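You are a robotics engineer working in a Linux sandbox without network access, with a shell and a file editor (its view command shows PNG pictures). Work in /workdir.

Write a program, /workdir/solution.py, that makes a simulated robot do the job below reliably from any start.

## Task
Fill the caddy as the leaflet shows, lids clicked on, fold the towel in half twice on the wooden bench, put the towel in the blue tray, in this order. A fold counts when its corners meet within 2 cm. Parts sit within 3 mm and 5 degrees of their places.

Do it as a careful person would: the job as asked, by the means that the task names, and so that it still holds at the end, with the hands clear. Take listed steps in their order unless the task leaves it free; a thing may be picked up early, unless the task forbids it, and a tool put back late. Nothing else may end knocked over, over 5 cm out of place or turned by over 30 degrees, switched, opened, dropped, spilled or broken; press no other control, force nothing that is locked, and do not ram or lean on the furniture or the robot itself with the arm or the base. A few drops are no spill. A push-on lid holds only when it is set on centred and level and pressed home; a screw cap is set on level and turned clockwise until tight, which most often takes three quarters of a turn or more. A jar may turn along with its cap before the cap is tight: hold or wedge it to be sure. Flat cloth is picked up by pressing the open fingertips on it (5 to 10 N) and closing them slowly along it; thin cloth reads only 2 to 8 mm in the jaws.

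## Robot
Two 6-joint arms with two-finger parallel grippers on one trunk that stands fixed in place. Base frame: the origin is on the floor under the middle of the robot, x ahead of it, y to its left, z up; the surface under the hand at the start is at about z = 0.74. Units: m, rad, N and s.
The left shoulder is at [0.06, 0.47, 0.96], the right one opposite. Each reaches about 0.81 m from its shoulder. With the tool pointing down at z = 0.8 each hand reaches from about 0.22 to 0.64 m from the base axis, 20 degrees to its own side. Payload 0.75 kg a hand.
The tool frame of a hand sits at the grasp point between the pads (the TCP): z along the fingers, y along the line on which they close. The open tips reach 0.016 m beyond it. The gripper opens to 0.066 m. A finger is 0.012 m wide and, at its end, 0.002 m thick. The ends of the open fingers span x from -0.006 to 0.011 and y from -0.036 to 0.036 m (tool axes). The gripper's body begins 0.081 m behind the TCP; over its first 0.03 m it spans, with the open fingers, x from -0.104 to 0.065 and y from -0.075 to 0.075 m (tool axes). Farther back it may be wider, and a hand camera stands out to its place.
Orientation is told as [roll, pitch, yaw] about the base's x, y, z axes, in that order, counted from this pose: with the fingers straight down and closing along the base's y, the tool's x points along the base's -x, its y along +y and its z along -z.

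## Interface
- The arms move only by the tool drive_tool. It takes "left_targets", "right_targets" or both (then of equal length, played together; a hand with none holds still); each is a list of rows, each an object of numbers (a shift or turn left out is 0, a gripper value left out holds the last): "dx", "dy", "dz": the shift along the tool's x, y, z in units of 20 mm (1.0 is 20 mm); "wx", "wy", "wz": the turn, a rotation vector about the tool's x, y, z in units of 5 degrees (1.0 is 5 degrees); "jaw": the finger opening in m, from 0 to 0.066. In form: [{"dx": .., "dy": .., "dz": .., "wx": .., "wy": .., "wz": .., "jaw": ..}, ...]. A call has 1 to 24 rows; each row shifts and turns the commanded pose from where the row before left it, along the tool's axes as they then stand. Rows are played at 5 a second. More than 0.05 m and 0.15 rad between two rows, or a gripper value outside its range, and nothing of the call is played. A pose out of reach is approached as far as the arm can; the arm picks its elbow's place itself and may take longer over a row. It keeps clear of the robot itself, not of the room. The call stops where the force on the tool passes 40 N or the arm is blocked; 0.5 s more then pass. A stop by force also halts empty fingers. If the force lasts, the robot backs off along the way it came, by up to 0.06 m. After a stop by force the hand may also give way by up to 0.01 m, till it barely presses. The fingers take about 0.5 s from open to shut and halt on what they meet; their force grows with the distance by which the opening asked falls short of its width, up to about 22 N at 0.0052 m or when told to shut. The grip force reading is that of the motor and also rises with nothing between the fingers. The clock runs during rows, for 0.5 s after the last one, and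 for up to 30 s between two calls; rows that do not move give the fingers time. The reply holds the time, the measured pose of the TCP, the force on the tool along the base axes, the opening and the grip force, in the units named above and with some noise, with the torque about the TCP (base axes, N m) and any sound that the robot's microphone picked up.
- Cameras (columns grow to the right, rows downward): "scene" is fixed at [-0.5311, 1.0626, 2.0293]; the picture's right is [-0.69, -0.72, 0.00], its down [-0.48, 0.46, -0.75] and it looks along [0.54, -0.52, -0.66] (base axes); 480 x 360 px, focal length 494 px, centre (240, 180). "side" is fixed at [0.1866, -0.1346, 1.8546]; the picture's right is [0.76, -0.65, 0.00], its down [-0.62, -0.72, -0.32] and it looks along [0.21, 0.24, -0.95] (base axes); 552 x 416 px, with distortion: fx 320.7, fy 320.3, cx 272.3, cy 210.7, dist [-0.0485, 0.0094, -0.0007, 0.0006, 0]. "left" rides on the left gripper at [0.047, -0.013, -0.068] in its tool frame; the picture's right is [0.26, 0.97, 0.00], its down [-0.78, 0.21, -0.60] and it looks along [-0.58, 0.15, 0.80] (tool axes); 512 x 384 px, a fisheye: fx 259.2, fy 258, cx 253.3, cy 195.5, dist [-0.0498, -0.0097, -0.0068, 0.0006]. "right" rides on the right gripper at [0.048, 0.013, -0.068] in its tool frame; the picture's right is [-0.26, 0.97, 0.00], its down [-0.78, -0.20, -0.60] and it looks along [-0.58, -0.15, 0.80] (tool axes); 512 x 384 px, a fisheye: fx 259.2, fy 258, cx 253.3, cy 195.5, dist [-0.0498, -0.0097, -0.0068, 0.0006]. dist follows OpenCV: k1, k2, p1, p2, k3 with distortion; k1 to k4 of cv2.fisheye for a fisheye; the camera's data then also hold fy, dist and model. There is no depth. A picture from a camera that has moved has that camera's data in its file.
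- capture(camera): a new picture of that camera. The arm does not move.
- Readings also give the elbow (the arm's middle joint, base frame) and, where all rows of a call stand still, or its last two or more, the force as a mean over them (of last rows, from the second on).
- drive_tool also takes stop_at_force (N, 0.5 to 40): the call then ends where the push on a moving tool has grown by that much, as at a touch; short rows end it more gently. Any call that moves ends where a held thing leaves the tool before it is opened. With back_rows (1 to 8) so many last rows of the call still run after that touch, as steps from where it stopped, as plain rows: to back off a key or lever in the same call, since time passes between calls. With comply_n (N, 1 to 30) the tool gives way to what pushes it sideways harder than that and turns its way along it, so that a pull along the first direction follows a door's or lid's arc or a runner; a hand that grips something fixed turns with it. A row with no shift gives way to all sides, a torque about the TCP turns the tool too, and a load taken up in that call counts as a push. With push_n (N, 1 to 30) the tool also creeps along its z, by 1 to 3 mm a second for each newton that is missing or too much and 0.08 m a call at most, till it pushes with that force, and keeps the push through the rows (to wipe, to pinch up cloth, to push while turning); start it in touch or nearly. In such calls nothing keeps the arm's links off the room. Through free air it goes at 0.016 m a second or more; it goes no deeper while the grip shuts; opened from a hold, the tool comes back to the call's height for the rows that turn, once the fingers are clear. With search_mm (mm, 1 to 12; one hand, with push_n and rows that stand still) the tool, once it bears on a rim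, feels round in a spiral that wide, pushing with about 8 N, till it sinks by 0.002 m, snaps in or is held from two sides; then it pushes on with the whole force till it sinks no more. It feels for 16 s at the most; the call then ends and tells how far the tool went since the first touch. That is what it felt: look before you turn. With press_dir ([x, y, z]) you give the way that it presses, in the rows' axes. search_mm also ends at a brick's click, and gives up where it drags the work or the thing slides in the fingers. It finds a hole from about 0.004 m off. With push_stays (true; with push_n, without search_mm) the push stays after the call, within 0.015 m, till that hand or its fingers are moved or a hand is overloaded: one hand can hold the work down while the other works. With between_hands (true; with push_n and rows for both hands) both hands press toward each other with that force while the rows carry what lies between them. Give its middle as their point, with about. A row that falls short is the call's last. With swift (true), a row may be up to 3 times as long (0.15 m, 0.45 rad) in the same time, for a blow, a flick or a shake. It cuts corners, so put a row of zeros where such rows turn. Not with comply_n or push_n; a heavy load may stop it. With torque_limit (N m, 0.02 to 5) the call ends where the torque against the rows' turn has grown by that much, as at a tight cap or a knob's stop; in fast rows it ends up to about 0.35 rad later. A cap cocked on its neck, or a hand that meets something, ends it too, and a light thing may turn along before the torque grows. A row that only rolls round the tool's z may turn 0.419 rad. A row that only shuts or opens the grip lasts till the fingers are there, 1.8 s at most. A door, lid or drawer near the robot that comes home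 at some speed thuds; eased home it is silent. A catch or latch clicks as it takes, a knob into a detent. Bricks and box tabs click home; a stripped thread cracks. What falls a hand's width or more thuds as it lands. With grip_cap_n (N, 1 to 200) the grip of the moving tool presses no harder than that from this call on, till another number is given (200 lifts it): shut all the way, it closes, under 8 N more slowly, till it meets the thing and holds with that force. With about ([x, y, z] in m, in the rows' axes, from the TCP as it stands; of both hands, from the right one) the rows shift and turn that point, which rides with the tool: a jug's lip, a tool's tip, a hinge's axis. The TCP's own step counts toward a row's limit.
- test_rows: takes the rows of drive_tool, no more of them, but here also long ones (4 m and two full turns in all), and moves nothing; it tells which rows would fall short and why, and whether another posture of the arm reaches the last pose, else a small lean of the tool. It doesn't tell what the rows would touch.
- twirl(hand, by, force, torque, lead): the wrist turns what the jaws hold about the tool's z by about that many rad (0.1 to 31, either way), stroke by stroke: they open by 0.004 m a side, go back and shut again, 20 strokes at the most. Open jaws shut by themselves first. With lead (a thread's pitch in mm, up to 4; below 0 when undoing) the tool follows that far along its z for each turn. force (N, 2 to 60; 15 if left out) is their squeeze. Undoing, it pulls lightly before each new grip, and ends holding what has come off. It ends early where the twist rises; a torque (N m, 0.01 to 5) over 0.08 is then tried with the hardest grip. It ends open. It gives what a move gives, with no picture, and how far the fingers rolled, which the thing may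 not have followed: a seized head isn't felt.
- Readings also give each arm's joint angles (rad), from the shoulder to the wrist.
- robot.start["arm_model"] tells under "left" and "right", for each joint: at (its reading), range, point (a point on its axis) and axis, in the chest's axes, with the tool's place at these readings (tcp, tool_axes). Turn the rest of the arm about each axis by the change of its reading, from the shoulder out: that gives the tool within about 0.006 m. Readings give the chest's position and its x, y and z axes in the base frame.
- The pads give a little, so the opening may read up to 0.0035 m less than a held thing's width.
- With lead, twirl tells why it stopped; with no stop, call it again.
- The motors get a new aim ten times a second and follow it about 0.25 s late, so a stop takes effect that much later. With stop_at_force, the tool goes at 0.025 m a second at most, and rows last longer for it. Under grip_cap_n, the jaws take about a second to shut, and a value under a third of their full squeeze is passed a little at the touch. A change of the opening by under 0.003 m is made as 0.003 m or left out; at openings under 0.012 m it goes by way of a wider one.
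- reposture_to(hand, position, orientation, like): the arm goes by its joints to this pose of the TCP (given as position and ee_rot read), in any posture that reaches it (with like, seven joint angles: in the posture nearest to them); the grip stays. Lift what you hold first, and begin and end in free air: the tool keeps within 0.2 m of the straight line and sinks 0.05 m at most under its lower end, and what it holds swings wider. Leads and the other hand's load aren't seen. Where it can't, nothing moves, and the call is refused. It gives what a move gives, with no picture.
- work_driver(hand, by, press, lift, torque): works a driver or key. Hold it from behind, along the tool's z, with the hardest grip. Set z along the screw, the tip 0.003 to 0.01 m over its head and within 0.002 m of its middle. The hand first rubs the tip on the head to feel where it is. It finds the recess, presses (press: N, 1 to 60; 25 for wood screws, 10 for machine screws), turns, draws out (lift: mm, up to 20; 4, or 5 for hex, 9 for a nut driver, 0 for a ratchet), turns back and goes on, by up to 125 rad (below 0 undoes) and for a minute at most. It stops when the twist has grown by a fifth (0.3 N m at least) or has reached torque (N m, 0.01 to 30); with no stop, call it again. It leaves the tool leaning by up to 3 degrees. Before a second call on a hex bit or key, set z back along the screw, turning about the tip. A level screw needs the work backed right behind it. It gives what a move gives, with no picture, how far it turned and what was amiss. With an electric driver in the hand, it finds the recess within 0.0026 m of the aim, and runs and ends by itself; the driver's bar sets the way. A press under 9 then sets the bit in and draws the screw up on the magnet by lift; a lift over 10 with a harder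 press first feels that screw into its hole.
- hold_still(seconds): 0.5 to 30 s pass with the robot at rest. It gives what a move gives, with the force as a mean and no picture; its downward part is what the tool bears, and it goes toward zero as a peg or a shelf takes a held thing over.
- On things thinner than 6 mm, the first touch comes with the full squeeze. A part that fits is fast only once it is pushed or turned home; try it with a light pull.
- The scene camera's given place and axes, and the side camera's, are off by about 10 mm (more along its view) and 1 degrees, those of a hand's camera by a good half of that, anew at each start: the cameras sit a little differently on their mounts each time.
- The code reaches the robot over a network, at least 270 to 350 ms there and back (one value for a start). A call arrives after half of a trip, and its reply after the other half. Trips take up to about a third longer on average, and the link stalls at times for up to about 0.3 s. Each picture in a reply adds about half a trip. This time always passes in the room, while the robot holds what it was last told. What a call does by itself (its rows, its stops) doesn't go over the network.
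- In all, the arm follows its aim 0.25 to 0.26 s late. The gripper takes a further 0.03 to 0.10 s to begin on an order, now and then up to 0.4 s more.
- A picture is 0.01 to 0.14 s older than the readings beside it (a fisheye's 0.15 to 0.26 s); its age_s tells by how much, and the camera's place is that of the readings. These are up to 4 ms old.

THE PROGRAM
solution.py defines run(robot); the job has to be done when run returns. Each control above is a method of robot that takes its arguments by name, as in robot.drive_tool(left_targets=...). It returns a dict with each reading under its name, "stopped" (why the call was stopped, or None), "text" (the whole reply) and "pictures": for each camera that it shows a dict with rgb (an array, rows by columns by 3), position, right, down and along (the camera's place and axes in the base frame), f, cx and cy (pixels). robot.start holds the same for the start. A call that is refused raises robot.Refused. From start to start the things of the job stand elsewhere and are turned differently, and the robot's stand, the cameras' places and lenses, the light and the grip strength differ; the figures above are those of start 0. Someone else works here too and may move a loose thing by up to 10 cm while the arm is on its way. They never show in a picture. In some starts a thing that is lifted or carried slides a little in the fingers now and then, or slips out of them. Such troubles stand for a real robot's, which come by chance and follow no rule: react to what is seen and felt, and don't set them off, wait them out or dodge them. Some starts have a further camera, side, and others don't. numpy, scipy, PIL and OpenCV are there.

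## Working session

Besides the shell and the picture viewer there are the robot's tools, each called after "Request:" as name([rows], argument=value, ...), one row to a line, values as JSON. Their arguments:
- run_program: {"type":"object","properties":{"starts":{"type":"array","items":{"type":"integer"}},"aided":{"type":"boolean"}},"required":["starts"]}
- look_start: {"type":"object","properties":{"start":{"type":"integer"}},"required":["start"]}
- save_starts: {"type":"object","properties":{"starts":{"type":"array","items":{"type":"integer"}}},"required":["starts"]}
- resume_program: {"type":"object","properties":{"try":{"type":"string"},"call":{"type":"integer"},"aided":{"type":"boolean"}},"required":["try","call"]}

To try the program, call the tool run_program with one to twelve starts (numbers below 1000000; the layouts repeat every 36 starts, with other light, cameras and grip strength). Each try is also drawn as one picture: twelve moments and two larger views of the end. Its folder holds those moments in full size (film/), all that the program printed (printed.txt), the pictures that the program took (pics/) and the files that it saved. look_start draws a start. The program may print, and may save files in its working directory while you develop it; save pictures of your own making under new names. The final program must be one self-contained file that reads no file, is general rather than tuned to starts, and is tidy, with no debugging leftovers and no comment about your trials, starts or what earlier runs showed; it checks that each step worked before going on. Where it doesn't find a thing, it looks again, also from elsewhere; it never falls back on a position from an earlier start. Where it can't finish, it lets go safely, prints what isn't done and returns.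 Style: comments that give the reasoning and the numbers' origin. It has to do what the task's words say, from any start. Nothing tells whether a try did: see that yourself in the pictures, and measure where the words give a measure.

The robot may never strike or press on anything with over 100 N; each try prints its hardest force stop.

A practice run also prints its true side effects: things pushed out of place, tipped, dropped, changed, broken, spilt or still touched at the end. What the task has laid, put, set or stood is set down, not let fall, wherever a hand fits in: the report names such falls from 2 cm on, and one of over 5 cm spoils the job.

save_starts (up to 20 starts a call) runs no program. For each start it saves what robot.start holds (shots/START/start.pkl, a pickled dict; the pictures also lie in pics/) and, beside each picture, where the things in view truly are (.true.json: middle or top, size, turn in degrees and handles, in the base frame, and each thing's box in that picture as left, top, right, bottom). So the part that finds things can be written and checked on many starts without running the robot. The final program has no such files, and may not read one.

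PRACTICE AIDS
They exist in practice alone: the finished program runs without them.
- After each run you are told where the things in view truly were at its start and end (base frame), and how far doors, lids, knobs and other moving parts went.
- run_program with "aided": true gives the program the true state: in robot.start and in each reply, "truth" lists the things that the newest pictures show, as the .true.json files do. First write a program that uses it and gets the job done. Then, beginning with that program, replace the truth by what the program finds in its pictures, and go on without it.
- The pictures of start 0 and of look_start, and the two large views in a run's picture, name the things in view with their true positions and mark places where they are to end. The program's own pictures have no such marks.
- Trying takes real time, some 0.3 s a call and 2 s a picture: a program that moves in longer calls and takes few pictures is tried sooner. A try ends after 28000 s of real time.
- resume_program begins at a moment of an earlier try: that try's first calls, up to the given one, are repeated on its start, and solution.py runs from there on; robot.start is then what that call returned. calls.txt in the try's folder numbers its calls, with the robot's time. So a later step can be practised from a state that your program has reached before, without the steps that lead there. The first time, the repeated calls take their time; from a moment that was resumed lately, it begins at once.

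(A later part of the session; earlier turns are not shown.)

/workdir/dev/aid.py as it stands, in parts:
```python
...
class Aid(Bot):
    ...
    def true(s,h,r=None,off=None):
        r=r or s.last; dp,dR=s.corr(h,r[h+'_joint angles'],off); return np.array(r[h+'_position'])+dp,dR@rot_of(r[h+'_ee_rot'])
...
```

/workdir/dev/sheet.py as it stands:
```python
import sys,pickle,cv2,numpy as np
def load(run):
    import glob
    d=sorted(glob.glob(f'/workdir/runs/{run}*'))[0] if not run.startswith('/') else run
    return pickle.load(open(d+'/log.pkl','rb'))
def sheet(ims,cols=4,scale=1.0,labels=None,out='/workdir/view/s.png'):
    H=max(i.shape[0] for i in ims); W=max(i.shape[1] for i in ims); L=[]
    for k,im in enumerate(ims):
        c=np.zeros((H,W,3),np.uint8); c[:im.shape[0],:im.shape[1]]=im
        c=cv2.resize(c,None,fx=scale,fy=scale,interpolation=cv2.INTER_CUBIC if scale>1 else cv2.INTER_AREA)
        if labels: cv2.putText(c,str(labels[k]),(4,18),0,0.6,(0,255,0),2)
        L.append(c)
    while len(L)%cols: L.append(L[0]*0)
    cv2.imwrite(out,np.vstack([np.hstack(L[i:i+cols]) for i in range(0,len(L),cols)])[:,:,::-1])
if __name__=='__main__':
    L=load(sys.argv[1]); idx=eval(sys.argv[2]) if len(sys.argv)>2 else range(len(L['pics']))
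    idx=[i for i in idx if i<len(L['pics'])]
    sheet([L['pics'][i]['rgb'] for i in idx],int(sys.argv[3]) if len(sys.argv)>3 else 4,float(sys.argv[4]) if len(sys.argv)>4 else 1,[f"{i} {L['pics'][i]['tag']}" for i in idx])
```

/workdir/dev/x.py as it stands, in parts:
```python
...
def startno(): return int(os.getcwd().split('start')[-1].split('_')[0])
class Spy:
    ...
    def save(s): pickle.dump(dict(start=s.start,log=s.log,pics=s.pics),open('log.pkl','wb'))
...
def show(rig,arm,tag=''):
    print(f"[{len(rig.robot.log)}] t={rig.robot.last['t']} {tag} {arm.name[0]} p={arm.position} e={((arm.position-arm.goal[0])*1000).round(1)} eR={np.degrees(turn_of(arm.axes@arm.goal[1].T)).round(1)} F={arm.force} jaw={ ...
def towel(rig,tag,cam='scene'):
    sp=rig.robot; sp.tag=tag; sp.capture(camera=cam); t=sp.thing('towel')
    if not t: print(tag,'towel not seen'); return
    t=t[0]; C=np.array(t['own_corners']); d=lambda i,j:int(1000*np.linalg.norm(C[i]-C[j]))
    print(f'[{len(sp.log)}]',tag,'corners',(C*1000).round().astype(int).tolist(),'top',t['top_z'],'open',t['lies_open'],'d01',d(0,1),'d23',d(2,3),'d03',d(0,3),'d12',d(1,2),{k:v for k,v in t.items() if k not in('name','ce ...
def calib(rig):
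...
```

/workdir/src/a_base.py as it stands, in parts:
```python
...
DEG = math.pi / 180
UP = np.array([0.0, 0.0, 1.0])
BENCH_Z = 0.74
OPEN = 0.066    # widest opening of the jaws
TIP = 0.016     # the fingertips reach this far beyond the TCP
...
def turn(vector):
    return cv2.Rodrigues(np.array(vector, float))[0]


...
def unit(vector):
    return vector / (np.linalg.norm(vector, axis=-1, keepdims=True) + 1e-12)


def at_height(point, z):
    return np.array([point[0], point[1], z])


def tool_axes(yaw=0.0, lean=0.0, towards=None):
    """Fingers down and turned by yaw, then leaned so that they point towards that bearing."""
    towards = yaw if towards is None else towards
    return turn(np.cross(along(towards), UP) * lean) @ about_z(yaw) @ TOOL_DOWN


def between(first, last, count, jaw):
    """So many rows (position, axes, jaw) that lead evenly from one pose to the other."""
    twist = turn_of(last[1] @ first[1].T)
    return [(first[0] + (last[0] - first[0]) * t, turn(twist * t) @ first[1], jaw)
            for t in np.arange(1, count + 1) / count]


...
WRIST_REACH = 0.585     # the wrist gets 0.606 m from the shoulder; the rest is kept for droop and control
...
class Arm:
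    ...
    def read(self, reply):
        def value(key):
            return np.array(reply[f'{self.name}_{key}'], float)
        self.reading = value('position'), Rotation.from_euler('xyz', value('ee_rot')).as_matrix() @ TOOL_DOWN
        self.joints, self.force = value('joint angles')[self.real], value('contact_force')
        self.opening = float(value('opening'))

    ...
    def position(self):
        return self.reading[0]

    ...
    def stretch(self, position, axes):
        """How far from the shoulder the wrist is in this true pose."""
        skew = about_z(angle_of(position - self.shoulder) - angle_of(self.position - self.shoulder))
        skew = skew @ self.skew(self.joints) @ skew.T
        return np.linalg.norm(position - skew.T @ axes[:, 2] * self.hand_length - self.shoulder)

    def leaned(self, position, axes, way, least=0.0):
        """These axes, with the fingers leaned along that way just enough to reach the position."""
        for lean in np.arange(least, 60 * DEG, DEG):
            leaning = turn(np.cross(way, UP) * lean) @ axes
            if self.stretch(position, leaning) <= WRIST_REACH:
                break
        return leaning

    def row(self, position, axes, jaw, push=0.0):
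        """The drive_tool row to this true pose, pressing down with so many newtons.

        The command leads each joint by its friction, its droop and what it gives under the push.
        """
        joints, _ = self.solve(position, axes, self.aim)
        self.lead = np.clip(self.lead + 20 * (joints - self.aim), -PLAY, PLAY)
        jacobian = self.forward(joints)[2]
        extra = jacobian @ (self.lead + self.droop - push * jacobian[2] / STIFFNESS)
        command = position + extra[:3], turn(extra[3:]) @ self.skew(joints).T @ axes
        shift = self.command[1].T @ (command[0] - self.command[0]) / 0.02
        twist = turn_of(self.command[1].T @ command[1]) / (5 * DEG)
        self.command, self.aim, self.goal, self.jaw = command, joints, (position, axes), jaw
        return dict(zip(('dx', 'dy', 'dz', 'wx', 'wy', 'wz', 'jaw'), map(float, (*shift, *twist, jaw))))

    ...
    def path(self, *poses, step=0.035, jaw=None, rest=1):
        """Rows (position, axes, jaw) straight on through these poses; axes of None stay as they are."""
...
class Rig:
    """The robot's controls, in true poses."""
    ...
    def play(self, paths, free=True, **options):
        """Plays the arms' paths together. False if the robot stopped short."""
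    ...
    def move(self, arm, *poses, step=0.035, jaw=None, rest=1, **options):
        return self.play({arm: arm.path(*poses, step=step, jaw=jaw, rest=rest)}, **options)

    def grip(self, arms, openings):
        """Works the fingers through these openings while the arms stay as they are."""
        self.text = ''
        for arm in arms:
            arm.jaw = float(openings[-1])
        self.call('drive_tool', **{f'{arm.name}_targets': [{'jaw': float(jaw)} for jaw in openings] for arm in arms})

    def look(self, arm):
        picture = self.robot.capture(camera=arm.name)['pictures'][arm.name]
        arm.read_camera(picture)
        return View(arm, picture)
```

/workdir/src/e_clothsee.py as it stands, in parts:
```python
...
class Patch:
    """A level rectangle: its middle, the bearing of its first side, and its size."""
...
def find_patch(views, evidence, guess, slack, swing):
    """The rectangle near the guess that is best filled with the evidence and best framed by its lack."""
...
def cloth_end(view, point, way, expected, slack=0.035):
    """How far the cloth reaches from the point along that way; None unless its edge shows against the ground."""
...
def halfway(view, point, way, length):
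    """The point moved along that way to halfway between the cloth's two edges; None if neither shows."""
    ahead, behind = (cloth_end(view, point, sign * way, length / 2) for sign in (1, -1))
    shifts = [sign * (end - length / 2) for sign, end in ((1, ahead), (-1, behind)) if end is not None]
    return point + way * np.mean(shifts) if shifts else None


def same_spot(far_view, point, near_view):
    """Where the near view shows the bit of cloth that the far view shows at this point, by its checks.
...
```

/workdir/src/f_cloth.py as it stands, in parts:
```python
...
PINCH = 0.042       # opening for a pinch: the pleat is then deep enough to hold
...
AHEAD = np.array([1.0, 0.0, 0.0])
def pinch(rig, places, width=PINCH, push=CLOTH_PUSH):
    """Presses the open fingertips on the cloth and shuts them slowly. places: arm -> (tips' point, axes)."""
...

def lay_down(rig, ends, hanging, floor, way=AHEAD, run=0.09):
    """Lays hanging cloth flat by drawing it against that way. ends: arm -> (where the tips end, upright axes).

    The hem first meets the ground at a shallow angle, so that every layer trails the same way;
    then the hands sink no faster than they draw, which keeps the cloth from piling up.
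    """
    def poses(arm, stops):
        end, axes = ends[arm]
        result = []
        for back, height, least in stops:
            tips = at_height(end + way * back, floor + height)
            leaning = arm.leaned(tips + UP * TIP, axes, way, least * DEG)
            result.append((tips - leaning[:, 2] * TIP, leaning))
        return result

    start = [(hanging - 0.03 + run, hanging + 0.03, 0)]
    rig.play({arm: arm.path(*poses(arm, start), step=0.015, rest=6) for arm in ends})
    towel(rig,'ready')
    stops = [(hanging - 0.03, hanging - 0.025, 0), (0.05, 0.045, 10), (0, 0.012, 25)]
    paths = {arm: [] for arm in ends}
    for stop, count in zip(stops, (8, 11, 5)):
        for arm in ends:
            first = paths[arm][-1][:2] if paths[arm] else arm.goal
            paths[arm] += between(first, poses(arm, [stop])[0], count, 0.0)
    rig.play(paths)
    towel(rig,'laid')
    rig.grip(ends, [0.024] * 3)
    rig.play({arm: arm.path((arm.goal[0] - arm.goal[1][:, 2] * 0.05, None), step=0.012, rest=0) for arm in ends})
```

```bash
cd /workdir; cat dev/x.py; echo ------; cat solution.py; echo ------; cat dev/rp.py; echo -----; cat dev/cl.py; echo ----; cat dev/v2.py
```

```text
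# experiment harness: final modules plus logging
import sys,os,glob,pickle; sys.path[:0]=['/workdir/dev']
import numpy as np
np.set_printoptions(precision=4, suppress=True, linewidth=200)
for f in sorted(glob.glob('/workdir/src/[a-z]_*.py')): exec(compile(open(f).read(),f,'exec'),globals())
def startno(): return int(os.getcwd().split('start')[-1].split('_')[0])
class Spy:
    def __init__(s,robot):
        s.r=robot; s.start=robot.start; s.Refused=robot.Refused; s.log=[]; s.pics=[]; s.last=robot.start; s.tag=''; s.truth=robot.start.get('truth')
        sys.stdout=open('out.txt','w',buffering=1)
    def __getattr__(s,name):
        def f(**kw):
            r=getattr(s.r,name)(**kw); s.log.append(dict(name=name,kw=kw,reply={k:v for k,v in r.items() if k!='pictures'})); s.truth=r.get('truth')
            if 'left_position' in r: s.last=r
            if name=='capture':
                p=dict(r['pictures'][kw['camera']]); p.update(cam=kw['camera'],tag=s.tag,truth=r.get('truth'),reading={k:v for k,v in s.last.items() if k not in('pictures','truth','text')},call=len(s.log)); s.pics.append(p)
            if r.get('stopped'): print(f'[{len(s.log)}] STOPPED',r['stopped'])
            for l in r['text'].split('\n'):
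                if 'heard' in l or 'short' in l: print(f'[{len(s.log)}]',l[:200])
            return r
        return f
    def save(s): pickle.dump(dict(start=s.start,log=s.log,pics=s.pics),open('log.pkl','wb'))
    def thing(s,name): return [t for t in s.truth or [] if t['name']==name]
def show(rig,arm,tag=''):
    print(f"[{len(rig.robot.log)}] t={rig.robot.last['t']} {tag} {arm.name[0]} p={arm.position} e={((arm.position-arm.goal[0])*1000).round(1)} eR={np.degrees(turn_of(arm.axes@arm.goal[1].T)).round(1)} F={arm.force} jaw={arm.opening}")
def towel(rig,tag,cam='scene'):
    sp=rig.robot; sp.tag=tag; sp.capture(camera=cam); t=sp.thing('towel')
    if not t: print(tag,'towel not seen'); return
    t=t[0]; C=np.array(t['own_corners']); d=lambda i,j:int(1000*np.linalg.norm(C[i]-C[j]))
    print(f'[{len(sp.log)}]',tag,'corners',(C*1000).round().astype(int).tolist(),'top',t['top_z'],'open',t['lies_open'],'d01',d(0,1),'d23',d(2,3),'d03',d(0,3),'d12',d(1,2),{k:v for k,v in t.items() if k not in('name','centre','corners','own_corners','top_z','lies_open','box')} or ''); return C
def calib(rig):
    V=[]
    for p,yaw,tilt in [((0.30,0.22,1.06),-10,-10),((0.32,0.38,1.02),-40,0),((0.47,0.28,1.03),-100,0)]:
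        rig.play({a:a.path((np.array(p)*[1,a.side,1],tool_axes(yaw*DEG*a.side,tilt*DEG)),rest=2) for a in rig.arms})
        for a in rig.arms: show(rig,a,'cal'); rig.robot.tag='cal'; V.append(rig.look(a))
    rig.bench=calibrate(V); print('bench',rig.bench,[np.degrees(a.wrist_error).round(1) for a in rig.arms])
    for a in rig.arms: a.goal=a.position,a.axes
    return V
------
exec(open('/workdir/dev/x.py').read())
def leaned(arm,p,A,way):
    for l in range(0,60,2):
        B=turn(np.cross(way,UP)*l*DEG)@A
        if arm.stretch(p,B)<=WRIST_REACH: break
    print('lean',l,arm.stretch(p,B)); return B
def run(robot):
    sp=Spy(robot); rig=Rig(sp); n=startno()//36
    off1=[0,0,0.005,-0.005,0.009,0][n]; off2=[0,0,0.005,-0.005,0,0.009][n]; push=[9,13,9,9,9,9][n]; w2=[0.04,0.04,0.045,0.045,0.055,0.045][n]; edge=[0.006,0.012,-0.004,0.006,0.012,0.0][n]
    try:
        calib(rig); C=towel(rig,'start'); L,R=rig.arms
        mr,ml=(C[0]+C[1])/2,(C[2]+C[3])/2; u=unit((ml-mr)*[1,1,0]); yaw=angle_of(u); f=np.cross(u,UP); inset=0.06
        P={L:(ml-u*inset+f*off1,tool_axes(yaw-np.pi)),R:(mr+u*inset+f*off1,tool_axes(yaw))}
        rig.play({a:a.path((at_height(p,0.9),A)) for a,(p,A) in P.items()})
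        pinch(rig,P,0.04,push); towel(rig,'pinched')
        E={a:p+f*(0.32-(ml+mr)[0]/2) for a,(p,A) in P.items()}
        rig.play({a:a.path((at_height(p,0.91),A),(at_height(E[a]+f*0.16,0.915),A),step=0.015,rest=3) for a,(p,A) in P.items()}); towel(rig,'hanging')
        rig.play({a:a.path((at_height(E[a]+f*0.12,0.875),A),(at_height(E[a]+f*0.06,0.81),A),(at_height(E[a],0.77),turn(-u*25*DEG)@A),step=0.012) for a,(p,A) in P.items()}); towel(rig,'laid')
        rig.play({a:[(*a.goal,0.025)]*3 for a in P})
        rig.play({a:a.path((a.goal[0]-f*0.01+UP*0.04,None),(at_height(P[a][0],0.95),P[a][1])) for a in P}); C=towel(rig,'fold 1'); rig.look(L); rig.look(R)
        e=unit((C[3]+C[2]-C[0]-C[1])*[1,1,0]); f=np.cross(e,UP); c=C.mean(0)-f*0.078+e*off2
        rig.move(L,(np.array([0.40,0.36,1.0]),tool_axes(-90*DEG)),jaw=OPEN)
        A=leaned(R,at_height(c,0.80),tool_axes(angle_of(f)),f)
        rig.move(R,(at_height(c-e*0.04,0.88),A),(at_height(c,0.82),A))
        pinch(rig,{R:(c,A)},w2,push); towel(rig,'pinched'); rig.look(L)
        lean=lambda a:turn(np.cross(e,UP)*a*DEG)@A
        rig.move(R,(at_height(c,0.84),A),step=0.015,rest=3); towel(rig,'half up'); rig.look(L)
        rig.move(R,(at_height(c-e*0.01,0.92),lean(7)),(at_height(c-e*0.01,0.99),lean(15)),step=0.015,rest=3); towel(rig,'hanging'); rig.look(L)
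        rig.move(R,(at_height(c-e*0.05,0.945),lean(10)),(at_height(c-e*0.18,0.81),lean(10)),(at_height(c-e*0.21,0.785),lean(15)),step=0.012) if 0 else None
        rig.move(R,(at_height(c+e*0.03,0.99),lean(25)),(at_height(c-e*0.01,0.945),lean(15)),(at_height(c-e*0.13,0.82),lean(15)),(at_height(c-e*0.19,0.775),lean(25)),step=0.012); towel(rig,'laid'); rig.look(L); show(rig,R,'laid')
        rig.play({R:[(*R.goal,0.025)]*3}); g=R.goal[0]; rig.move(R,(g-e*0.01+UP*0.04,None),(at_height(g,0.95),tool_axes(angle_of(f)))); C=towel(rig,'fold 2'); rig.look(L); rig.look(R)
        # into the tray
        w=0.04; q=C.mean(0)-f*0.078-e*(0.228-edge-w/2); A=tool_axes(angle_of(f)); print('repinch',q,g)
        pinch(rig,{R:(q,A)},w,push); towel(rig,'pinched'); rig.look(L)
        rig.move(R,(at_height(q+e*0.03,0.86),A),(at_height(q+e*0.08,1.01),A),step=0.015,rest=3); towel(rig,'hanging'); rig.look(L)
        t=np.array(sp.thing('blue tray')[0]['top']); B=tool_axes(-90*DEG); X=np.array([1.,0,0])
        rig.move(R,(at_height(t+X*0.135,1.01),B),step=0.02,rest=5); towel(rig,'over')
        rig.move(R,(at_height(t+X*0.135,0.97),B),(at_height(t+X*0.09,0.93),B),(at_height(t-X*0.04,0.80),B),(at_height(t-X*0.075,0.775),B),step=0.012); towel(rig,'laid'); show(rig,R,'laid')
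        rig.play({R:[(*R.goal,0.03)]*3}); rig.move(R,(R.goal[0]+UP*0.06,None),(at_height(t-X*0.1,1.0),tool_axes(0)),jaw=0.03); rig.move(R,(R.goal[0],None),jaw=OPEN); towel(rig,'in tray'); rig.look(R)
    finally: sp.save()
------
# replay helpers: build arms and views from a saved log
import sys; sys.path[:0]=['/workdir/src','/workdir/dev']
from sheet import *
import numpy as np, glob
np.set_printoptions(precision=4, suppress=True, linewidth=200)
G={}
for f in sorted(glob.glob('/workdir/src/[a-z]_*.py')): exec(compile(open(f).read(),f,'exec'),G)
globals().update({k:v for k,v in G.items() if not k.startswith('__')})
def arms_of(L): return {h:Arm(h,L['start']) for h in SIDE}
def view_of(arms,p):
    a=arms[p['cam']]; a.read(p['reading']); v=View(a,p); v.truth=p.get('truth'); v.tag=p.get('tag'); return v
def th(T,name): return [t for t in T if t['name']==name]
def rect(v,x0=0.1,x1=0.9,y0=-0.7,y1=0.75,res=0.002,z=0.74,img=None,cam=None):
    X,Y=np.meshgrid(np.arange(x1,x0,-res),np.arange(y1,y0,-res),indexing='ij')
    uv=(cam or v.camera).project(np.dstack([X,Y,X*0+z])); return sample(v.rgb if img is None else img,uv,cv2.BORDER_CONSTANT)
-----
import sys,re,glob,numpy as np
# compact cloth log: corners relative to corner 0
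for d in sorted(glob.glob(f'/workdir/runs/{sys.argv[1]}*'),key=lambda d:int(re.search(r'start(\d+)',d)[1])):
    print('==',d.split('/')[-1])
    for l in open(d+'/out.txt'):
        m=re.match(r'\[(\d+)\] (.*) corners (\[\[.*\]\]) top (\S+) open (\S+)',l)
        if m and re.search(sys.argv[2],m[2]):
            C=np.array(eval(m[3])); sp=max(np.linalg.norm(a-b) for a in C for b in C)
            if sp<150: print(f'  {m[2]:8s}',C[0].tolist(),*[(c-C[0]).tolist() for c in C[1:]],'spread',int(sp),'top',m[4])
            else: print(f'  {m[2]:8s}',C[0].tolist(),(C[1]-C[0]).tolist(),C[3].tolist(),(C[2]-C[3]).tolist(),'top',m[4])
        elif len(sys.argv)>3 and re.search(sys.argv[3],l): print('    ',re.sub(r' +',' ',re.sub(r' p=\[.*?\]| eR=\[.*?\]| t=\S+','',l))[:150].strip())
----
from rp import *
import re
ims=[];lab=[]
for s in eval(sys.argv[2]):
    L=load(f'{sys.argv[1]}_start{s}'); P=[p for p in L['pics'] if p['cam'] in SIDE and re.search(sys.argv[3],p['tag']+' '+p['cam'])]
    for p in P: ims.append(p['rgb'][:, 40:472]); lab.append(f"{s} {p['tag']}")
sheet(ims,len(P) if len(P)<8 else 6,float(sys.argv[4]),lab)
```

```bash
cd /workdir; python dev/cl.py 012 'fold|tray|laid|hanging' 'shut|repinch' | cut -c1-170; cat dev/g2.py; cat tab.py
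```

```text
== 012_start0
     [16] shut l e=[ 0.4 -1.2 0.1] F=[-0.6 -0.5 5.3] jaw=0.0023
     [16] shut r e=[-2.2 -0.3 0.2] F=[4.6 3.5 9. ] jaw=0.0046
  hanging  [467, -179, 762] [11, 5, -5] [473, 275, 756] [13, 8, 6] top 0.917
  laid     [455, -185, 741] [7, 7, 1] [464, 276, 741] [0, 5, 1] top 0.773
  fold 1   [453, -183, 742] [7, 7, 0] [464, 277, 741] [1, 6, 1] top 0.757
     [34] shut r e=[ 0.4 -1.8 0.2] F=[2. 4.8 8.1] jaw=0.0034
  hanging  [461, 68, 767] [12, -9, 11] [-46, 9, -26] [-67, -31, -25] spread 89 top 0.986
  laid     [464, 41, 750] [0, -72, -9] [-29, 36, -8] [-62, 15, -9] spread 111 top 0.79
  fold 2   [464, 42, 751] [0, -73, -10] [-29, 35, -10] [-62, 14, -10] spread 111 top 0.777
     repinch [ 0.3597 -0.1646 0.7435] [ 0.3792 -0.1384 0.775 ]
     [57] shut r e=[-0.3 0.3 -0.3] F=[0. 2.7 7.6] jaw=0.0027
  hanging  [357, -67, 741] [67, -27, 40] [41, 9, 12] [-20, 4, 0] spread 100 top 1.001
  laid     [522, -186, 761] [-58, -174, -15] [538, -175, 757] [9, -111, -11] top 0.797
  in tray  [522, -185, 762] [-58, -175, -16] [538, -175, 758] [11, -109, -12] top 0.797
== 012_start36
     [16] shut l e=[-1.2 0.5 0.1] F=[ 2.9 -2.9 9.4] jaw=0.0022
     [16] shut r e=[-4. -0.3 0.1] F=[ 0.8 0.8 13. ] jaw=0.0022
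  hanging  [459, -180, 766] [22, 4, -8] [472, 273, 757] [11, 7, 6] top 0.918
  laid     [449, -188, 742] [12, 10, -1] [461, 273, 741] [1, 5, 1] top 0.771
  fold 1   [450, -189, 742] [11, 10, -1] [460, 273, 741] [0, 5, 1] top 0.756
     [34] shut r e=[-0.6 -1.4 -0.4] F=[ 2.7 3.6 13.6] jaw=0.0043
  hanging  [448, -4, 766] [5, -17, 11] [11, 62, -25] [11, 56, -25] spread 87 top 0.983
  laid     [479, 27, 746] [-14, -40, -5] [-28, 46, -4] [-29, 40, -5] spread 87 top 0.788
  fold 2   [479, 27, 744] [-14, -40, -3] [-28, 47, -2] [-29, 40, -3] spread 88 top 0.775
     repinch [ 0.3813 -0.1565 0.742 ] [ 0.3779 -0.1435 0.775 ]
     [57] shut r e=[0. 0. 0.] F=[1. 1.7 2.6] jaw=0.0133
  hanging  [460, -90, 794] [-6, -27, 20] [-21, 7, -30] [-22, 0, -27] spread 62 top 1.009
  laid     [506, -393, 746] [-12, 0, 0] [47, 26, 0] [-2, 27, 0] spread 64 top 0.788
  in tray  [505, -393, 746] [-12, 0, 0] [48, 26, 0] [-1, 27, 0] spread 65 top 0.788
== 012_start72
     [16] shut l e=[0. 0. 0.] F=[ 3.1 -1.3 2.2] jaw=0.0042
     [16] shut r e=[0. 0. 0.] F=[2.4 1.8 1. ] jaw=0.0033
  hanging  [290, -79, 741] [311, -25, 0] [473, 268, 758] [8, 10, 5] top 0.917
  laid     [291, -81, 741] [309, 0, 0] [470, 262, 741] [-9, 9, 0] top 0.786
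  fold 1   [291, -81, 741] [309, 0, 0] [470, 262, 741] [-7, 9, 2] top 0.785
     [34] shut r e=[0. 0. 0.] F=[1.9 7. 1. ] jaw=0.045
  hanging  [291, -81, 741] [309, 0, 0] [470, 262, 741] [-7, 9, 2] top 0.785
  laid     [291, -81, 741] [309, 0, 0] [470, 262, 741] [-7, 9, 2] top 0.785
  fold 2   [291, -81, 741] [309, 0, 0] [470, 262, 741] [-7, 9, 2] top 0.785
     repinch [ 0.3654 -0.1142 0.7415] [ 0.3728 -0.0737 0.789 ]
     [57] shut r e=[-3.6 -0.2 -1.3] F=[2.2 1.6 4.9] jaw=0.0
  hanging  [289, -101, 741] [310, 13, 0] [470, 261, 741] [-7, 9, 2] top 0.785
  laid     [289, -101, 741] [310, 13, 0] [470, 261, 741] [-7, 9, 2] top 0.785
  in tray  [289, -101, 741] [310, 13, 0] [470, 261, 741] [-7, 9, 2] top 0.785
== 012_start108
     [16] shut l e=[ 1.7 -0.8 -0.1] F=[ 1.5 -2.2 6.5] jaw=0.0019
     [16] shut r e=[-3.3 1. 0. ] F=[ 3.3 2.4 10. ] jaw=0.0019
  hanging  [460, -173, 763] [11, -1, -5] [459, 218, 759] [38, 57, 5] top 0.917
  laid     [447, -179, 741] [8, 1, 0] [428, 178, 744] [-18, 75, -3] top 0.776
  fold 1   [449, -178, 741] [8, 1, 0] [427, 178, 744] [-17, 75, -3] top 0.767
     [34] shut r e=[-1.6 -0.5 -0.2] F=[0.8 1.5 8.1] jaw=0.0022
  hanging  [324, -39, 741] [43, 15, 43] [115, 33, 0] [75, 78, 0] spread 119 top 0.982
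  laid     [331, -18, 742] [26, -20, -1] [65, -36, -1] [31, 4, -1] spread 74 top 0.797
  fold 2   [331, -18, 742] [26, -20, -1] [65, -36, -1] [30, 5, -1] spread 74 top 0.793
     repinch [ 0.3012 -0.2388 0.7413] [ 0.3751 -0.1821 0.775 ]
     [57] shut r e=[-0.6 3. 0.2] F=[ 0.7 1.8 11.7] jaw=0.0
  hanging  [331, -18, 742] [26, -20, -1] [65, -36, -1] [30, 5, -1] spread 74 top 0.793
  laid     [331, -18, 742] [26, -20, -1] [65, -36, -1] [30, 5, -1] spread 74 top 0.793
  in tray  [331, -18, 742] [26, -20, -1] [65, -36, -1] [30, 5, -1] spread 74 top 0.793
== 012_start144
     [16] shut l e=[0. 0. 0.] F=[ 4.1 -1.8 2.2] jaw=0.0078
     [16] shut r e=[0. 0. 0.] F=[-2.1 -1.4 2. ] jaw=0.008
  hanging  [497, -186, 772] [11, 6, 9] [475, 266, 755] [40, 6, 11] top 0.919
  laid     [467, -184, 741] [-4, 4, 2] [478, 277, 741] [6, 3, 2] top 0.767
  fold 1   [467, -185, 741] [-4, 5, 2] [477, 277, 741] [6, 2, 2] top 0.759
     [34] shut r e=[ 0.2 -2.7 -0.2] F=[-0.5 0.7 9.1] jaw=0.0036
  hanging  [476, 21, 763] [-6, -26, 12] [-12, 27, -21] [-17, 10, -22] spread 62 top 0.984
  laid     [480, 51, 741] [5, -42, 0] [-20, 46, 1] [-20, 41, 0] spread 91 top 0.78
  fold 2   [480, 51, 741] [5, -42, 0] [-20, 46, 1] [-20, 41, 0] spread 91 top 0.768
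     repinch [ 0.3869 -0.1311 0.7413] [ 0.3899 -0.1324 0.7863]
     [57] shut r e=[-2.8 -1. 0.6] F=[1.8 1.2 9.3] jaw=0.0065
  hanging  [454, -84, 787] [8, -12, 14] [-5, 23, -6] [-8, 20, -20] spread 49 top 1.009
  laid     [529, -401, 746] [-10, 22, 0] [22, 11, 0] [4, 35, 0] spread 35 top 0.778
  in tray  [529, -401, 746] [-10, 23, 0] [22, 11, 0] [4, 35, 0] spread 35 top 0.776
== 012_start180
     [16] shut l e=[-1.7 0.7 0.2] F=[0.2 0.3 8.2] jaw=0.0019
     [16] shut r e=[-4.1 0. 0.3] F=[4. 2.8 8.9] jaw=0.0039
  hanging  [455, -172, 762] [14, 3, -6] [468, 272, 758] [18, 9, 6] top 0.919
  laid     [456, -182, 741] [9, 8, 0] [464, 277, 741] [0, 7, 1] top 0.772
  fold 1   [456, -184, 741] [10, 9, 0] [462, 277, 741] [0, 7, 1] top 0.756
     [34] shut r e=[-0. -1.6 0.1] F=[1.1 3.3 7.7] jaw=0.0036
  hanging  [425, 34, 741] [12, 2, 12] [10, 26, 11] [2, 21, 10] spread 29 top 0.987
  laid     [437, 86, 741] [9, -21, 1] [2, 1, 3] [-5, -1, 2] spread 24 top 0.801
  fold 2   [437, 86, 741] [9, -21, 1] [2, 0, 3] [-5, -1, 2] spread 24 top 0.77
     repinch [ 0.36 -0.1273 0.7425] [ 0.3787 -0.1261 0.79 ]
     [57] shut r e=[1.1 3. 1. ] F=[1.7 2.9 5.7] jaw=0.0036
  hanging  [424, -63, 769] [-3, -12, 12] [9, 29, 13] [1, 18, 10] spread 42 top 1.013
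  laid     [553, -370, 746] [-20, 8, 0] [0, -11, 19] [0, -9, 15] spread 33 top 0.795
  in tray  [553, -370, 746] [-20, 8, 0] [0, -12, 17] [0, -9, 14] spread 33 top 0.778
from rp import *
import time
for s in(0,3,7,19,22,34):
    L=load(f'010_start{s}'); A=arms_of(L); V=[view_of(A,L['pics'][i]) for i in(0,1,6,7,12,13)]; b=calibrate(V); t=time.time()
    C=np.array(th(L['start']['truth'],'towel')[0]['own_corners']); o=C.mean(0); e=unit(C[3]+C[2]-C[0]-C[1]); f=np.cross(e,UP)
    P=find_patch(V,cloth_evidence,Patch(np.r_[b[0]-0.08,b[1],0.742],0,TOWEL),0.12,12*DEG); T=find_patch(V[1::2],tray_evidence,Patch(np.r_[b[0]-0.14,b[1]-0.365,TRAY_RIM],0,TRAY),0.12,12*DEG)
    print(s,round(time.time()-t,1),((P.middle-o)*1000).round(),round((P.bearing-angle_of(f))/DEG,1),'tray',((T.middle-th(L['start']['truth'],'blue tray')[0]['top'])*1000).round(),round(T.bearing/DEG,1))
    for sg in(1,-1):
        p=P.middle+sg*P.ways[1]*0.17; out=[]
        for v in V:
            h=halfway(v,p,P.ways[0],0.32); q=None if h is None else same_spot(v,h,V[4 if sg>0 else 5])
            out.append('-' if h is None else f"{(h-o)@f*1000:.0f}>"+('x' if q is None else f"{(q-o)@f*1000:.0f}({same_spot.debug[0]:.2f})")+''.join('01'[cloth_end(v,p,k*P.ways[0],0.16) is not None] for k in(1,-1)))
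        print('   ',out)
import json,glob,pickle,numpy as np,os
for s in range(36):
    th={}
    for f in sorted(glob.glob(f'shots/{s}/pics/*.true.json')):
        for t in json.load(open(f))['things']:
            key=(t['name'],tuple(t.get('centre',t.get('top'))))
            th[key]=t
    st=pickle.load(open(f'shots/{s}/start.pkl','rb'))
    print('==',s,list(st['pictures']),st['left_position'],st['right_position'], st['arm_model']['left']['point'][1], st['arm_model']['right']['point'][1],st['chest position'])
    out=[]
    for (n,c),t in sorted(th.items()):
        if n=='towel': out.append(f"towel {t['corners']}")
        elif n in('wooden bench','blue tray','topping caddy'): out.append(f"{n} {c} {t['size']} {t['yaw']}")
        else: out.append(f"{n} {c[:2]}")
    print('  ','; '.join(out))
```

```bash
cd /workdir; cat > dev/lay.py <<'E'
import json,glob,numpy as np
for s in range(36):
    th={}
    for f in sorted(glob.glob(f'shots/{s}/pics/*.true.json')):
        for t in json.load(open(f))['things']: th[t['name']]=t
    C=np.array(th['towel']['corners'])[:, :2]; T=th['blue tray']; cad=th['topping caddy']; b=th['wooden bench']
    lf=[t for n,t in th.items() if 'leaflet' in n]
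    print(s,'front %.2f'%(b['top'][0]-b['size'][0]/2 if b['size'][0]<1 else b['top'][0]-0.33),'towel',C.mean(0).round(2),'y %.3f %.3f'%(C[:,1].min(),C[:,1].max()),'tray',np.round(T['top'][:2],3),T['yaw'],'rim %.3f gap %.3f'%(T['top'][1]+0.108,C[:,1].min()-T['top'][1]-0.108),'caddy',np.round(cad.get('centre',cad.get('top'))[:2],2),'leaf',np.round(lf[0].get('centre',lf[0].get('top'))[:2],2) if lf else None)
E
python dev/lay.py
```

```text
Traceback (most recent call last):
  File "/workdir/dev/lay.py", line 8, in <module>
    print(s,'front %.2f'%(b['top'][0]-b['size'][0]/2 if b['size'][0]<1 else b['top'][0]-0.33),'towel',C.mean(0).round(2),'y %.3f %.3f'%(C[:,1].min(),C[:,1].max()),'tray',np.round(T['top'][:2],3),T['yaw'],'rim %.3f gap %.3f'%(T['top'][1]+0.108,C[:,1].min()-T['top'][1]-0.108),'caddy',np.round(cad.get('centre',cad.get('top'))[:2],2),'leaf',np.round(lf[0].get('centre',lf[0].get('top'))[:2],2) if lf else None)
                                                                                                                                                                                   ~^^^^^^^
KeyError: 'top'
```

```bash
cd /workdir; python - <<'E'
import json,glob
for t in json.load(open('shots/0/pics/000_scene.true.json'))['things']: print(t)
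E
```

```text
{'name': 'topping caddy', 'centre': [0.378, 0.372, 0.755], 'size': [0.132, 0.132, 0.03], 'yaw': -93.0, 'tilt': 0, 'foot_top_z': [0.74, 0.77], 'box': [182, 223, 234, 269]}
{'name': 'syrup bottle', 'centre': [0.579, 0.334, 0.799], 'size': [0.04, 0.04, 0.118], 'yaw': -173.0, 'tilt': 0, 'foot_top_z': [0.74, 0.858], 'box': [173, 189, 186, 217]}
{'name': 'oil bottle', 'centre': [0.547, 0.628, 0.799], 'size': [0.04, 0.04, 0.118], 'yaw': -78.0, 'tilt': 0, 'foot_top_z': [0.74, 0.858], 'box': [107, 237, 124, 266]}
{'name': 'sugar shaker', 'centre': [0.42, 0.554, 0.772], 'size': [0.04, 0.04, 0.064], 'yaw': -99.0, 'tilt': 0, 'foot_top_z': [0.74, 0.804], 'box': [150, 254, 164, 275]}
{'name': 'cocoa shaker', 'centre': [0.645, 0.557, 0.772], 'size': [0.04, 0.04, 0.064], 'yaw': 7.0, 'tilt': 0, 'foot_top_z': [0.74, 0.804], 'box': [111, 219, 125, 239]}
{'name': 'bottle lid', 'centre': [0.398, 0.484, 0.757], 'size': [0.031, 0.031, 0.034], 'yaw': -155.0, 'tilt': 0, 'foot_top_z': [0.74, 0.774], 'box': [173, 253, 184, 266]}
{'name': 'bottle lid', 'centre': [0.356, 0.554, 0.757], 'size': [0.031, 0.031, 0.034], 'yaw': 43.0, 'tilt': 0, 'foot_top_z': [0.74, 0.774], 'box': [164, 271, 175, 286]}
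{'name': 'shaker lid', 'centre': [0.754, 0.345, 0.747], 'size': [0.041, 0.041, 0.014], 'yaw': -170.0, 'tilt': 0, 'foot_top_z': [0.74, 0.754], 'box': [145, 186, 156, 196]}
{'name': 'shaker lid', 'centre': [0.609, 0.406, 0.747], 'size': [0.041, 0.041, 0.014], 'yaw': -11.0, 'tilt': 0, 'foot_top_z': [0.74, 0.754], 'box': [154, 212, 166, 223]}
{'name': 'towel', 'centre': [0.452, 0.054, 0.741], 'corners': [[0.286, -0.179, 0.741], [0.604, -0.183, 0.741], [0.611, 0.279, 0.741], [0.294, 0.282, 0.743]], 'top_z': 0.743, 'own_corners': [[0.286, -0.179, 0.741], [0.604, -0.183, 0.741], [0.611, 0.279, 0.741], [0.294, 0.282, 0.743]], 'lies_open': 1.0, 'box': [195, 151, 330, 247]}
{'name': 'wooden bench', 'top': [0.56, 0.05, 0.74], 'size': [1.28, 0.66], 'yaw': -90.0}
{'name': 'blue tray', 'top': [0.415, -0.315, 0.745], 'size': [0.206, 0.276], 'yaw': -90.0}
{'name': 'blue tray', 'centre': [0.415, -0.315, 0.755], 'size': [0.216, 0.286, 0.03], 'yaw': -90.0, 'tilt': 0, 'foot_top_z': [0.74, 0.77], 'box': [292, 129, 370, 183]}
```

```bash
cd /workdir; cat > dev/lay.py <<'E'
import json,glob,numpy as np
for s in range(36):
    th={}
    for f in sorted(glob.glob(f'shots/{s}/pics/*.true.json')):
        for t in json.load(open(f))['things']: th.setdefault(t['name'],{}).update(t)
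    C=np.array(th['towel']['corners'])[:, :2]; T=th['blue tray']; cad=th['topping caddy']; b=th['wooden bench']
    T=T.get('centre',T.get('top')); c=C.mean(0)
    print(s,'fr %.2f'%(b['top'][0]-0.33),'tw %.2f %.2f'%tuple(c),'y %.2f %.2f'%(C[:,1].min(),C[:,1].max()),'tray %.3f %.3f'%tuple(T[:2]),'gap %.0f'%(1000*(C[:,1].min()-T[1]-0.108)),'cad %.2f %.2f'%tuple(cad['centre'][:2]))
E
python dev/lay.py
```

```text
0 fr 0.23 tw 0.45 0.05 y -0.18 0.28 tray 0.415 -0.315 gap 24 cad 0.38 0.37
1 fr 0.23 tw 0.45 0.05 y -0.18 0.28 tray 0.415 -0.315 gap 24 cad 0.34 0.41
2 fr 0.23 tw 0.45 0.05 y -0.18 0.28 tray 0.415 -0.315 gap 24 cad 0.42 0.37
3 fr 0.18 tw 0.40 -0.00 y -0.23 0.23 tray 0.365 -0.365 gap 24 cad 0.27 0.32
4 fr 0.23 tw 0.41 0.05 y -0.19 0.29 tray 0.415 -0.315 gap 19 cad 0.31 0.41
5 fr 0.23 tw 0.40 0.05 y -0.19 0.28 tray 0.415 -0.315 gap 21 cad 0.33 0.36
6 fr 0.23 tw 0.45 0.05 y -0.18 0.28 tray 0.415 -0.315 gap 24 cad 0.34 0.37
7 fr 0.28 tw 0.53 -0.01 y -0.25 0.22 tray 0.465 -0.365 gap 11 cad 0.37 0.35
8 fr 0.23 tw 0.44 -0.06 y -0.29 0.17 tray 0.415 -0.415 gap 15 cad 0.32 0.34
9 fr 0.23 tw 0.41 0.05 y -0.19 0.29 tray 0.415 -0.315 gap 16 cad 0.35 0.38
10 fr 0.23 tw 0.43 0.04 y -0.19 0.28 tray 0.415 -0.315 gap 15 cad 0.34 0.38
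11 fr 0.23 tw 0.42 0.06 y -0.18 0.30 tray 0.415 -0.315 gap 26 cad 0.33 0.40
12 fr 0.23 tw 0.46 0.04 y -0.20 0.28 tray 0.415 -0.315 gap 12 cad 0.33 0.36
13 fr 0.23 tw 0.45 -0.00 y -0.23 0.23 tray 0.415 -0.365 gap 24 cad 0.33 0.33
14 fr 0.28 tw 0.52 -0.01 y -0.24 0.23 tray 0.465 -0.365 gap 14 cad 0.38 0.34
15 fr 0.23 tw 0.45 0.05 y -0.18 0.28 tray 0.415 -0.315 gap 24 cad 0.33 0.45
16 fr 0.28 tw 0.48 0.01 y -0.23 0.24 tray 0.465 -0.365 gap 32 cad 0.40 0.37
17 fr 0.28 tw 0.52 -0.01 y -0.24 0.23 tray 0.465 -0.365 gap 16 cad 0.37 0.38
18 fr 0.28 tw 0.47 0.02 y -0.21 0.25 tray 0.465 -0.365 gap 42 cad 0.43 0.33
19 fr 0.23 tw 0.49 0.06 y -0.19 0.30 tray 0.415 -0.315 gap 21 cad 0.33 0.38
20 fr 0.23 tw 0.44 0.04 y -0.19 0.28 tray 0.415 -0.315 gap 14 cad 0.31 0.37
21 fr 0.23 tw 0.45 0.05 y -0.18 0.28 tray 0.415 -0.315 gap 24 cad 0.33 0.41
22 fr 0.28 tw 0.54 -0.00 y -0.24 0.24 tray 0.465 -0.365 gap 18 cad 0.39 0.34
23 fr 0.23 tw 0.47 0.06 y -0.18 0.29 tray 0.415 -0.315 gap 28 cad 0.34 0.39
24 fr 0.23 tw 0.45 0.05 y -0.18 0.28 tray 0.415 -0.315 gap 24 cad 0.32 0.38
25 fr 0.23 tw 0.47 0.07 y -0.17 0.30 tray 0.415 -0.315 gap 37 cad 0.36 0.37
26 fr 0.23 tw 0.45 0.05 y -0.18 0.28 tray 0.415 -0.315 gap 24 cad 0.36 0.39
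27 fr 0.18 tw 0.45 0.01 y -0.22 0.25 tray 0.365 -0.365 gap 34 cad 0.27 0.35
28 fr 0.28 tw 0.46 0.00 y -0.24 0.24 tray 0.465 -0.365 gap 21 cad 0.36 0.35
29 fr 0.28 tw 0.53 -0.01 y -0.24 0.22 tray 0.465 -0.365 gap 14 cad 0.38 0.38
30 fr 0.23 tw 0.43 0.06 y -0.18 0.29 tray 0.415 -0.315 gap 31 cad 0.37 0.39
31 fr 0.18 tw 0.39 0.04 y -0.19 0.28 tray 0.365 -0.315 gap 18 cad 0.26 0.38
32 fr 0.23 tw 0.45 0.05 y -0.18 0.28 tray 0.415 -0.315 gap 24 cad 0.31 0.37
33 fr 0.23 tw 0.41 0.05 y -0.18 0.29 tray 0.415 -0.315 gap 23 cad 0.33 0.38
34 fr 0.28 tw 0.50 -0.00 y -0.23 0.23 tray 0.465 -0.365 gap 24 cad 0.40 0.35
35 fr 0.23 tw 0.45 0.05 y -0.18 0.28 tray 0.415 -0.315 gap 24 cad 0.38 0.37
```

```bash
cd /workdir; python - <<'E'
import re
s=open('src/a_base.py').read()
old=s[s.index('    def leaned(self'):s.index('    def row(self')]
new='''    def leaned(self, position, axes, way=None):
        """These axes, with the fingers leaned along that way (or outward) just enough to reach the position."""
        way = unit((position - self.shoulder) * [1, 1, 0]) if way is None else way
        for lean in np.arange(0, 60 * DEG, DEG):
            leaning = turn(np.cross(way, UP) * lean) @ axes
            if self.stretch(position, leaning) <= WRIST_REACH:
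                break
        return leaning

'''
s=s.replace(old,new); open('src/a_base.py','w').write(s)
s=open('src/f_cloth.py').read()
s=s[:s.index('def lay_down')]+'''def holding(arm, tips, axes):
    """The pose that has the fingertips at this point, leaned as little as the arm's reach allows."""
    axes = arm.leaned(tips + UP * TIP, axes)
    return tips - axes[:, 2] * TIP, axes


def lay_down(rig, ends, way, hanging, floor=BENCH_Z, lean=0.0, clear=0.03):
    """Lays hanging cloth flat, so that it trails along that way. ends: arm -> (where the tips end, upright axes).

    The hem first meets the ground at a shallow angle, so that every layer trails the same way;
    then the hands sink no faster than they draw, which keeps the cloth from piling up.
    """
    def pose(arm, back, height, share=0.0):
        end, axes = ends[arm]
        return holding(arm, at_height(end + way * back, floor + height), turn(np.cross(way, UP) * lean * share) @ axes)

    rig.play({arm: arm.path(pose(arm, hanging + 0.06, hanging + clear), step=0.015, rest=6) for arm in ends})
    towel(rig,'ready')
    paths = {}
    for arm in ends:
        stops = [arm.goal, pose(arm, hanging - 0.03, hanging - 0.025), pose(arm, 0.05, 0.045, 0.4), pose(arm, 0, 0.012, 1)]
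        paths[arm] = [row for a, b, count in zip(stops, stops[1:], (8, 11, 5)) for row in between(a, b, count, 0.0)]
    rig.play(paths)
    towel(rig,'laid')
    for arm in ends: show(rig,arm,'laid')
    rig.grip(ends, [0.024] * 3)
    rig.play({arm: arm.path((arm.goal[0] - arm.goal[1][:, 2] * 0.05, None), step=0.012, rest=0) for arm in ends})
'''
open('src/f_cloth.py','w').write(s)
E
cat > solution.py <<'E'
exec(open('/workdir/dev/x.py').read())
def truthmid(C,i): return None
def run(robot):
    sp=Spy(robot); rig=Rig(sp); n=startno()//36
    try:
        V=calib(rig); C=towel(rig,'start'); L,R=rig.arms; b=rig.bench
        T=find_patch(V,cloth_evidence,Patch(np.r_[b[0]-0.08,b[1],0.742],0,TOWEL),0.12,12*DEG)
        tray=find_patch(V[1::2],tray_evidence,Patch(np.r_[b[0]-0.14,b[1]-0.365,TRAY_RIM],0,TRAY),0.12,12*DEG)
        f,u=T.ways
        P={a:(T.middle+u*a.side*(0.23-0.063),tool_axes(T.bearing-a.side*90*DEG)) for a in rig.arms}
        rig.play({a:a.path(holding(a,at_height(p+u*a.side*0.02,0.97),A),rest=2) for a,(p,A) in P.items()}); sp.tag='high'
        H={a:rig.look(a) for a in P}
        M={a:halfway(H[a],p,f,0.32) for a,(p,A) in P.items()}
        rig.play({a:a.path((at_height(M[a],0.83),A),jaw=PINCH,rest=2) for a,(p,A) in P.items()}); sp.tag='low'
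        o=C.mean(0); ft=unit(C[1]+C[2]-C[0]-C[3])
        for a,(p,A) in P.items():
            q=same_spot(H[a],M[a],rig.look(a)); print('aim',a.name,round((p-o)@ft*1000),round((M[a]-o)@ft*1000),q is not None and round((q-o)@ft*1000),same_spot.debug)
            P[a]=(M[a] if q is None else q,A)
        pinch(rig,P); towel(rig,'pinched')
        mid=(P[L][0]+P[R][0])/2; half=np.linalg.norm(P[L][0]-P[R][0])/2-0.002
        rig.play({a:a.path((at_height(p,0.92),A),step=0.015,rest=0) for a,(p,A) in P.items()})
        x=max(0.31,b[0]-0.34+0.05)
        lay_down(rig,{a:(np.array([x,mid[1]+a.side*half,0]),tool_axes(-a.side*90*DEG)) for a in P},AHEAD,0.14,lean=[25,0,25,0][n%4]*DEG)
        c=np.array([x+0.06,mid[1],0.744])
        rig.play({a:a.path((at_height(a.goal[0],0.93),None),holding(a,at_height(c+[-0.04,a.side*0.13,0],0.99),tool_axes(0)),jaw=OPEN,rest=2) for a in P})
        C=towel(rig,'fold 1'); H={a:rig.look(a) for a in P}
        S=find_patch(list(H.values()),cloth_evidence,Patch(c,0,(0.16,0.46)),0.05,9*DEG); f,u=S.ways
        o=C.mean(0); ut=unit(C[3]+C[2]-C[0]-C[1]); print('strip',S.middle,S.bearing/DEG,[[cloth_end(H[a],S.middle+u*k,s*f,0.08) for s in(1,-1)] for k in(-0.15,0,0.15) for a in [R if k<=0 else L]])
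        M={a:halfway(H[a],S.middle,u,0.46) for a in P}; print('ends',[[cloth_end(H[a],S.middle,s*u,0.23) for s in(1,-1)] for a in P])
        A=R.leaned(at_height(S.middle,0.80),tool_axes(S.bearing),f)
        rig.play({L:L.path((np.array([0.36,0.36,1.0]),tool_axes(-70*DEG))),R:R.path((at_height(S.middle,0.81)-A[:,2]*TIP,A),jaw=PINCH,rest=2)}); sp.tag='low2'; v=rig.look(R)
        Q=[]
        for a in P:
            if M[a] is None: continue
            q=same_spot(H[a],M[a],v); print('aim2',a.name,round((M[a]-o)@ut*1000),q is not None and round((q-o)@ut*1000),same_spot.debug)
            if q is not None: Q.append(q)
        q=np.mean(Q,0) if Q else S.middle; q=q+f*((S.middle-q)@f)
        pinch(rig,{R:(q,A)}); towel(rig,'pinched')
        B=tool_axes(0); rim=tray.middle[1]+0.108
        rig.move(R,holding(R,at_height(q,0.82),B),holding(R,at_height(q-u*0.04,0.92),B),holding(R,at_height(q-u*0.10,1.0),B),step=0.015,rest=2); towel(rig,'hanging'); rig.look(L)
        e=np.array([max(0.35,b[0]-0.34+0.11),rim+0.245,0])
        lay_down(rig,{R:(e,B)},np.array([0,-1.,0]),0.21,clear=0.05)
        c=at_height(e-[0,0.09,0],0.748)
        rig.move(R,holding(R,at_height(c-[0.03,0.02,0],0.95),B),jaw=OPEN,rest=2); C=towel(rig,'fold 2'); v=rig.look(R); rig.look(L)
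        F=find_patch([v],cloth_evidence,Patch(c,0,(0.16,0.22)),0.06,15*DEG); f,u=F.ways; end=cloth_end(v,F.middle,u,0.11)
        print('folded',F.middle,F.bearing/DEG,end,cloth_end(v,F.middle,-u,0.11),[cloth_end(v,F.middle,s*f,0.08) for s in(1,-1)])
        q=F.middle+u*((end or 0.11)-[0.021,0.021,0.012,0.012][n%4]); A=R.leaned(at_height(q,0.80),tool_axes(F.bearing),f)
        rig.move(R,(at_height(q,0.81)-A[:,2]*TIP,A),jaw=PINCH)
        pinch(rig,{R:(q,A)}); towel(rig,'pinched')
        rig.move(R,holding(R,at_height(q-u*0.02,0.82),B),holding(R,at_height(q-u*0.08,0.92),B),holding(R,at_height(q-u*0.15,1.01),B),step=0.015,rest=2); towel(rig,'hanging'); rig.look(L)
        lay_down(rig,{R:(tray.middle-tray.ways[0]*0.10,tool_axes(tray.bearing+90*DEG))},tray.ways[0],0.19,floor=TRAY_FLOOR,clear=0.06)
        rig.move(R,(at_height(tray.middle-[0.05,0,0],1.0),tool_axes(0)),jaw=OPEN); towel(rig,'in tray'); rig.look(R); print('tray',tray.middle)
    finally: sp.save()
E
```

```text
(no output)
```

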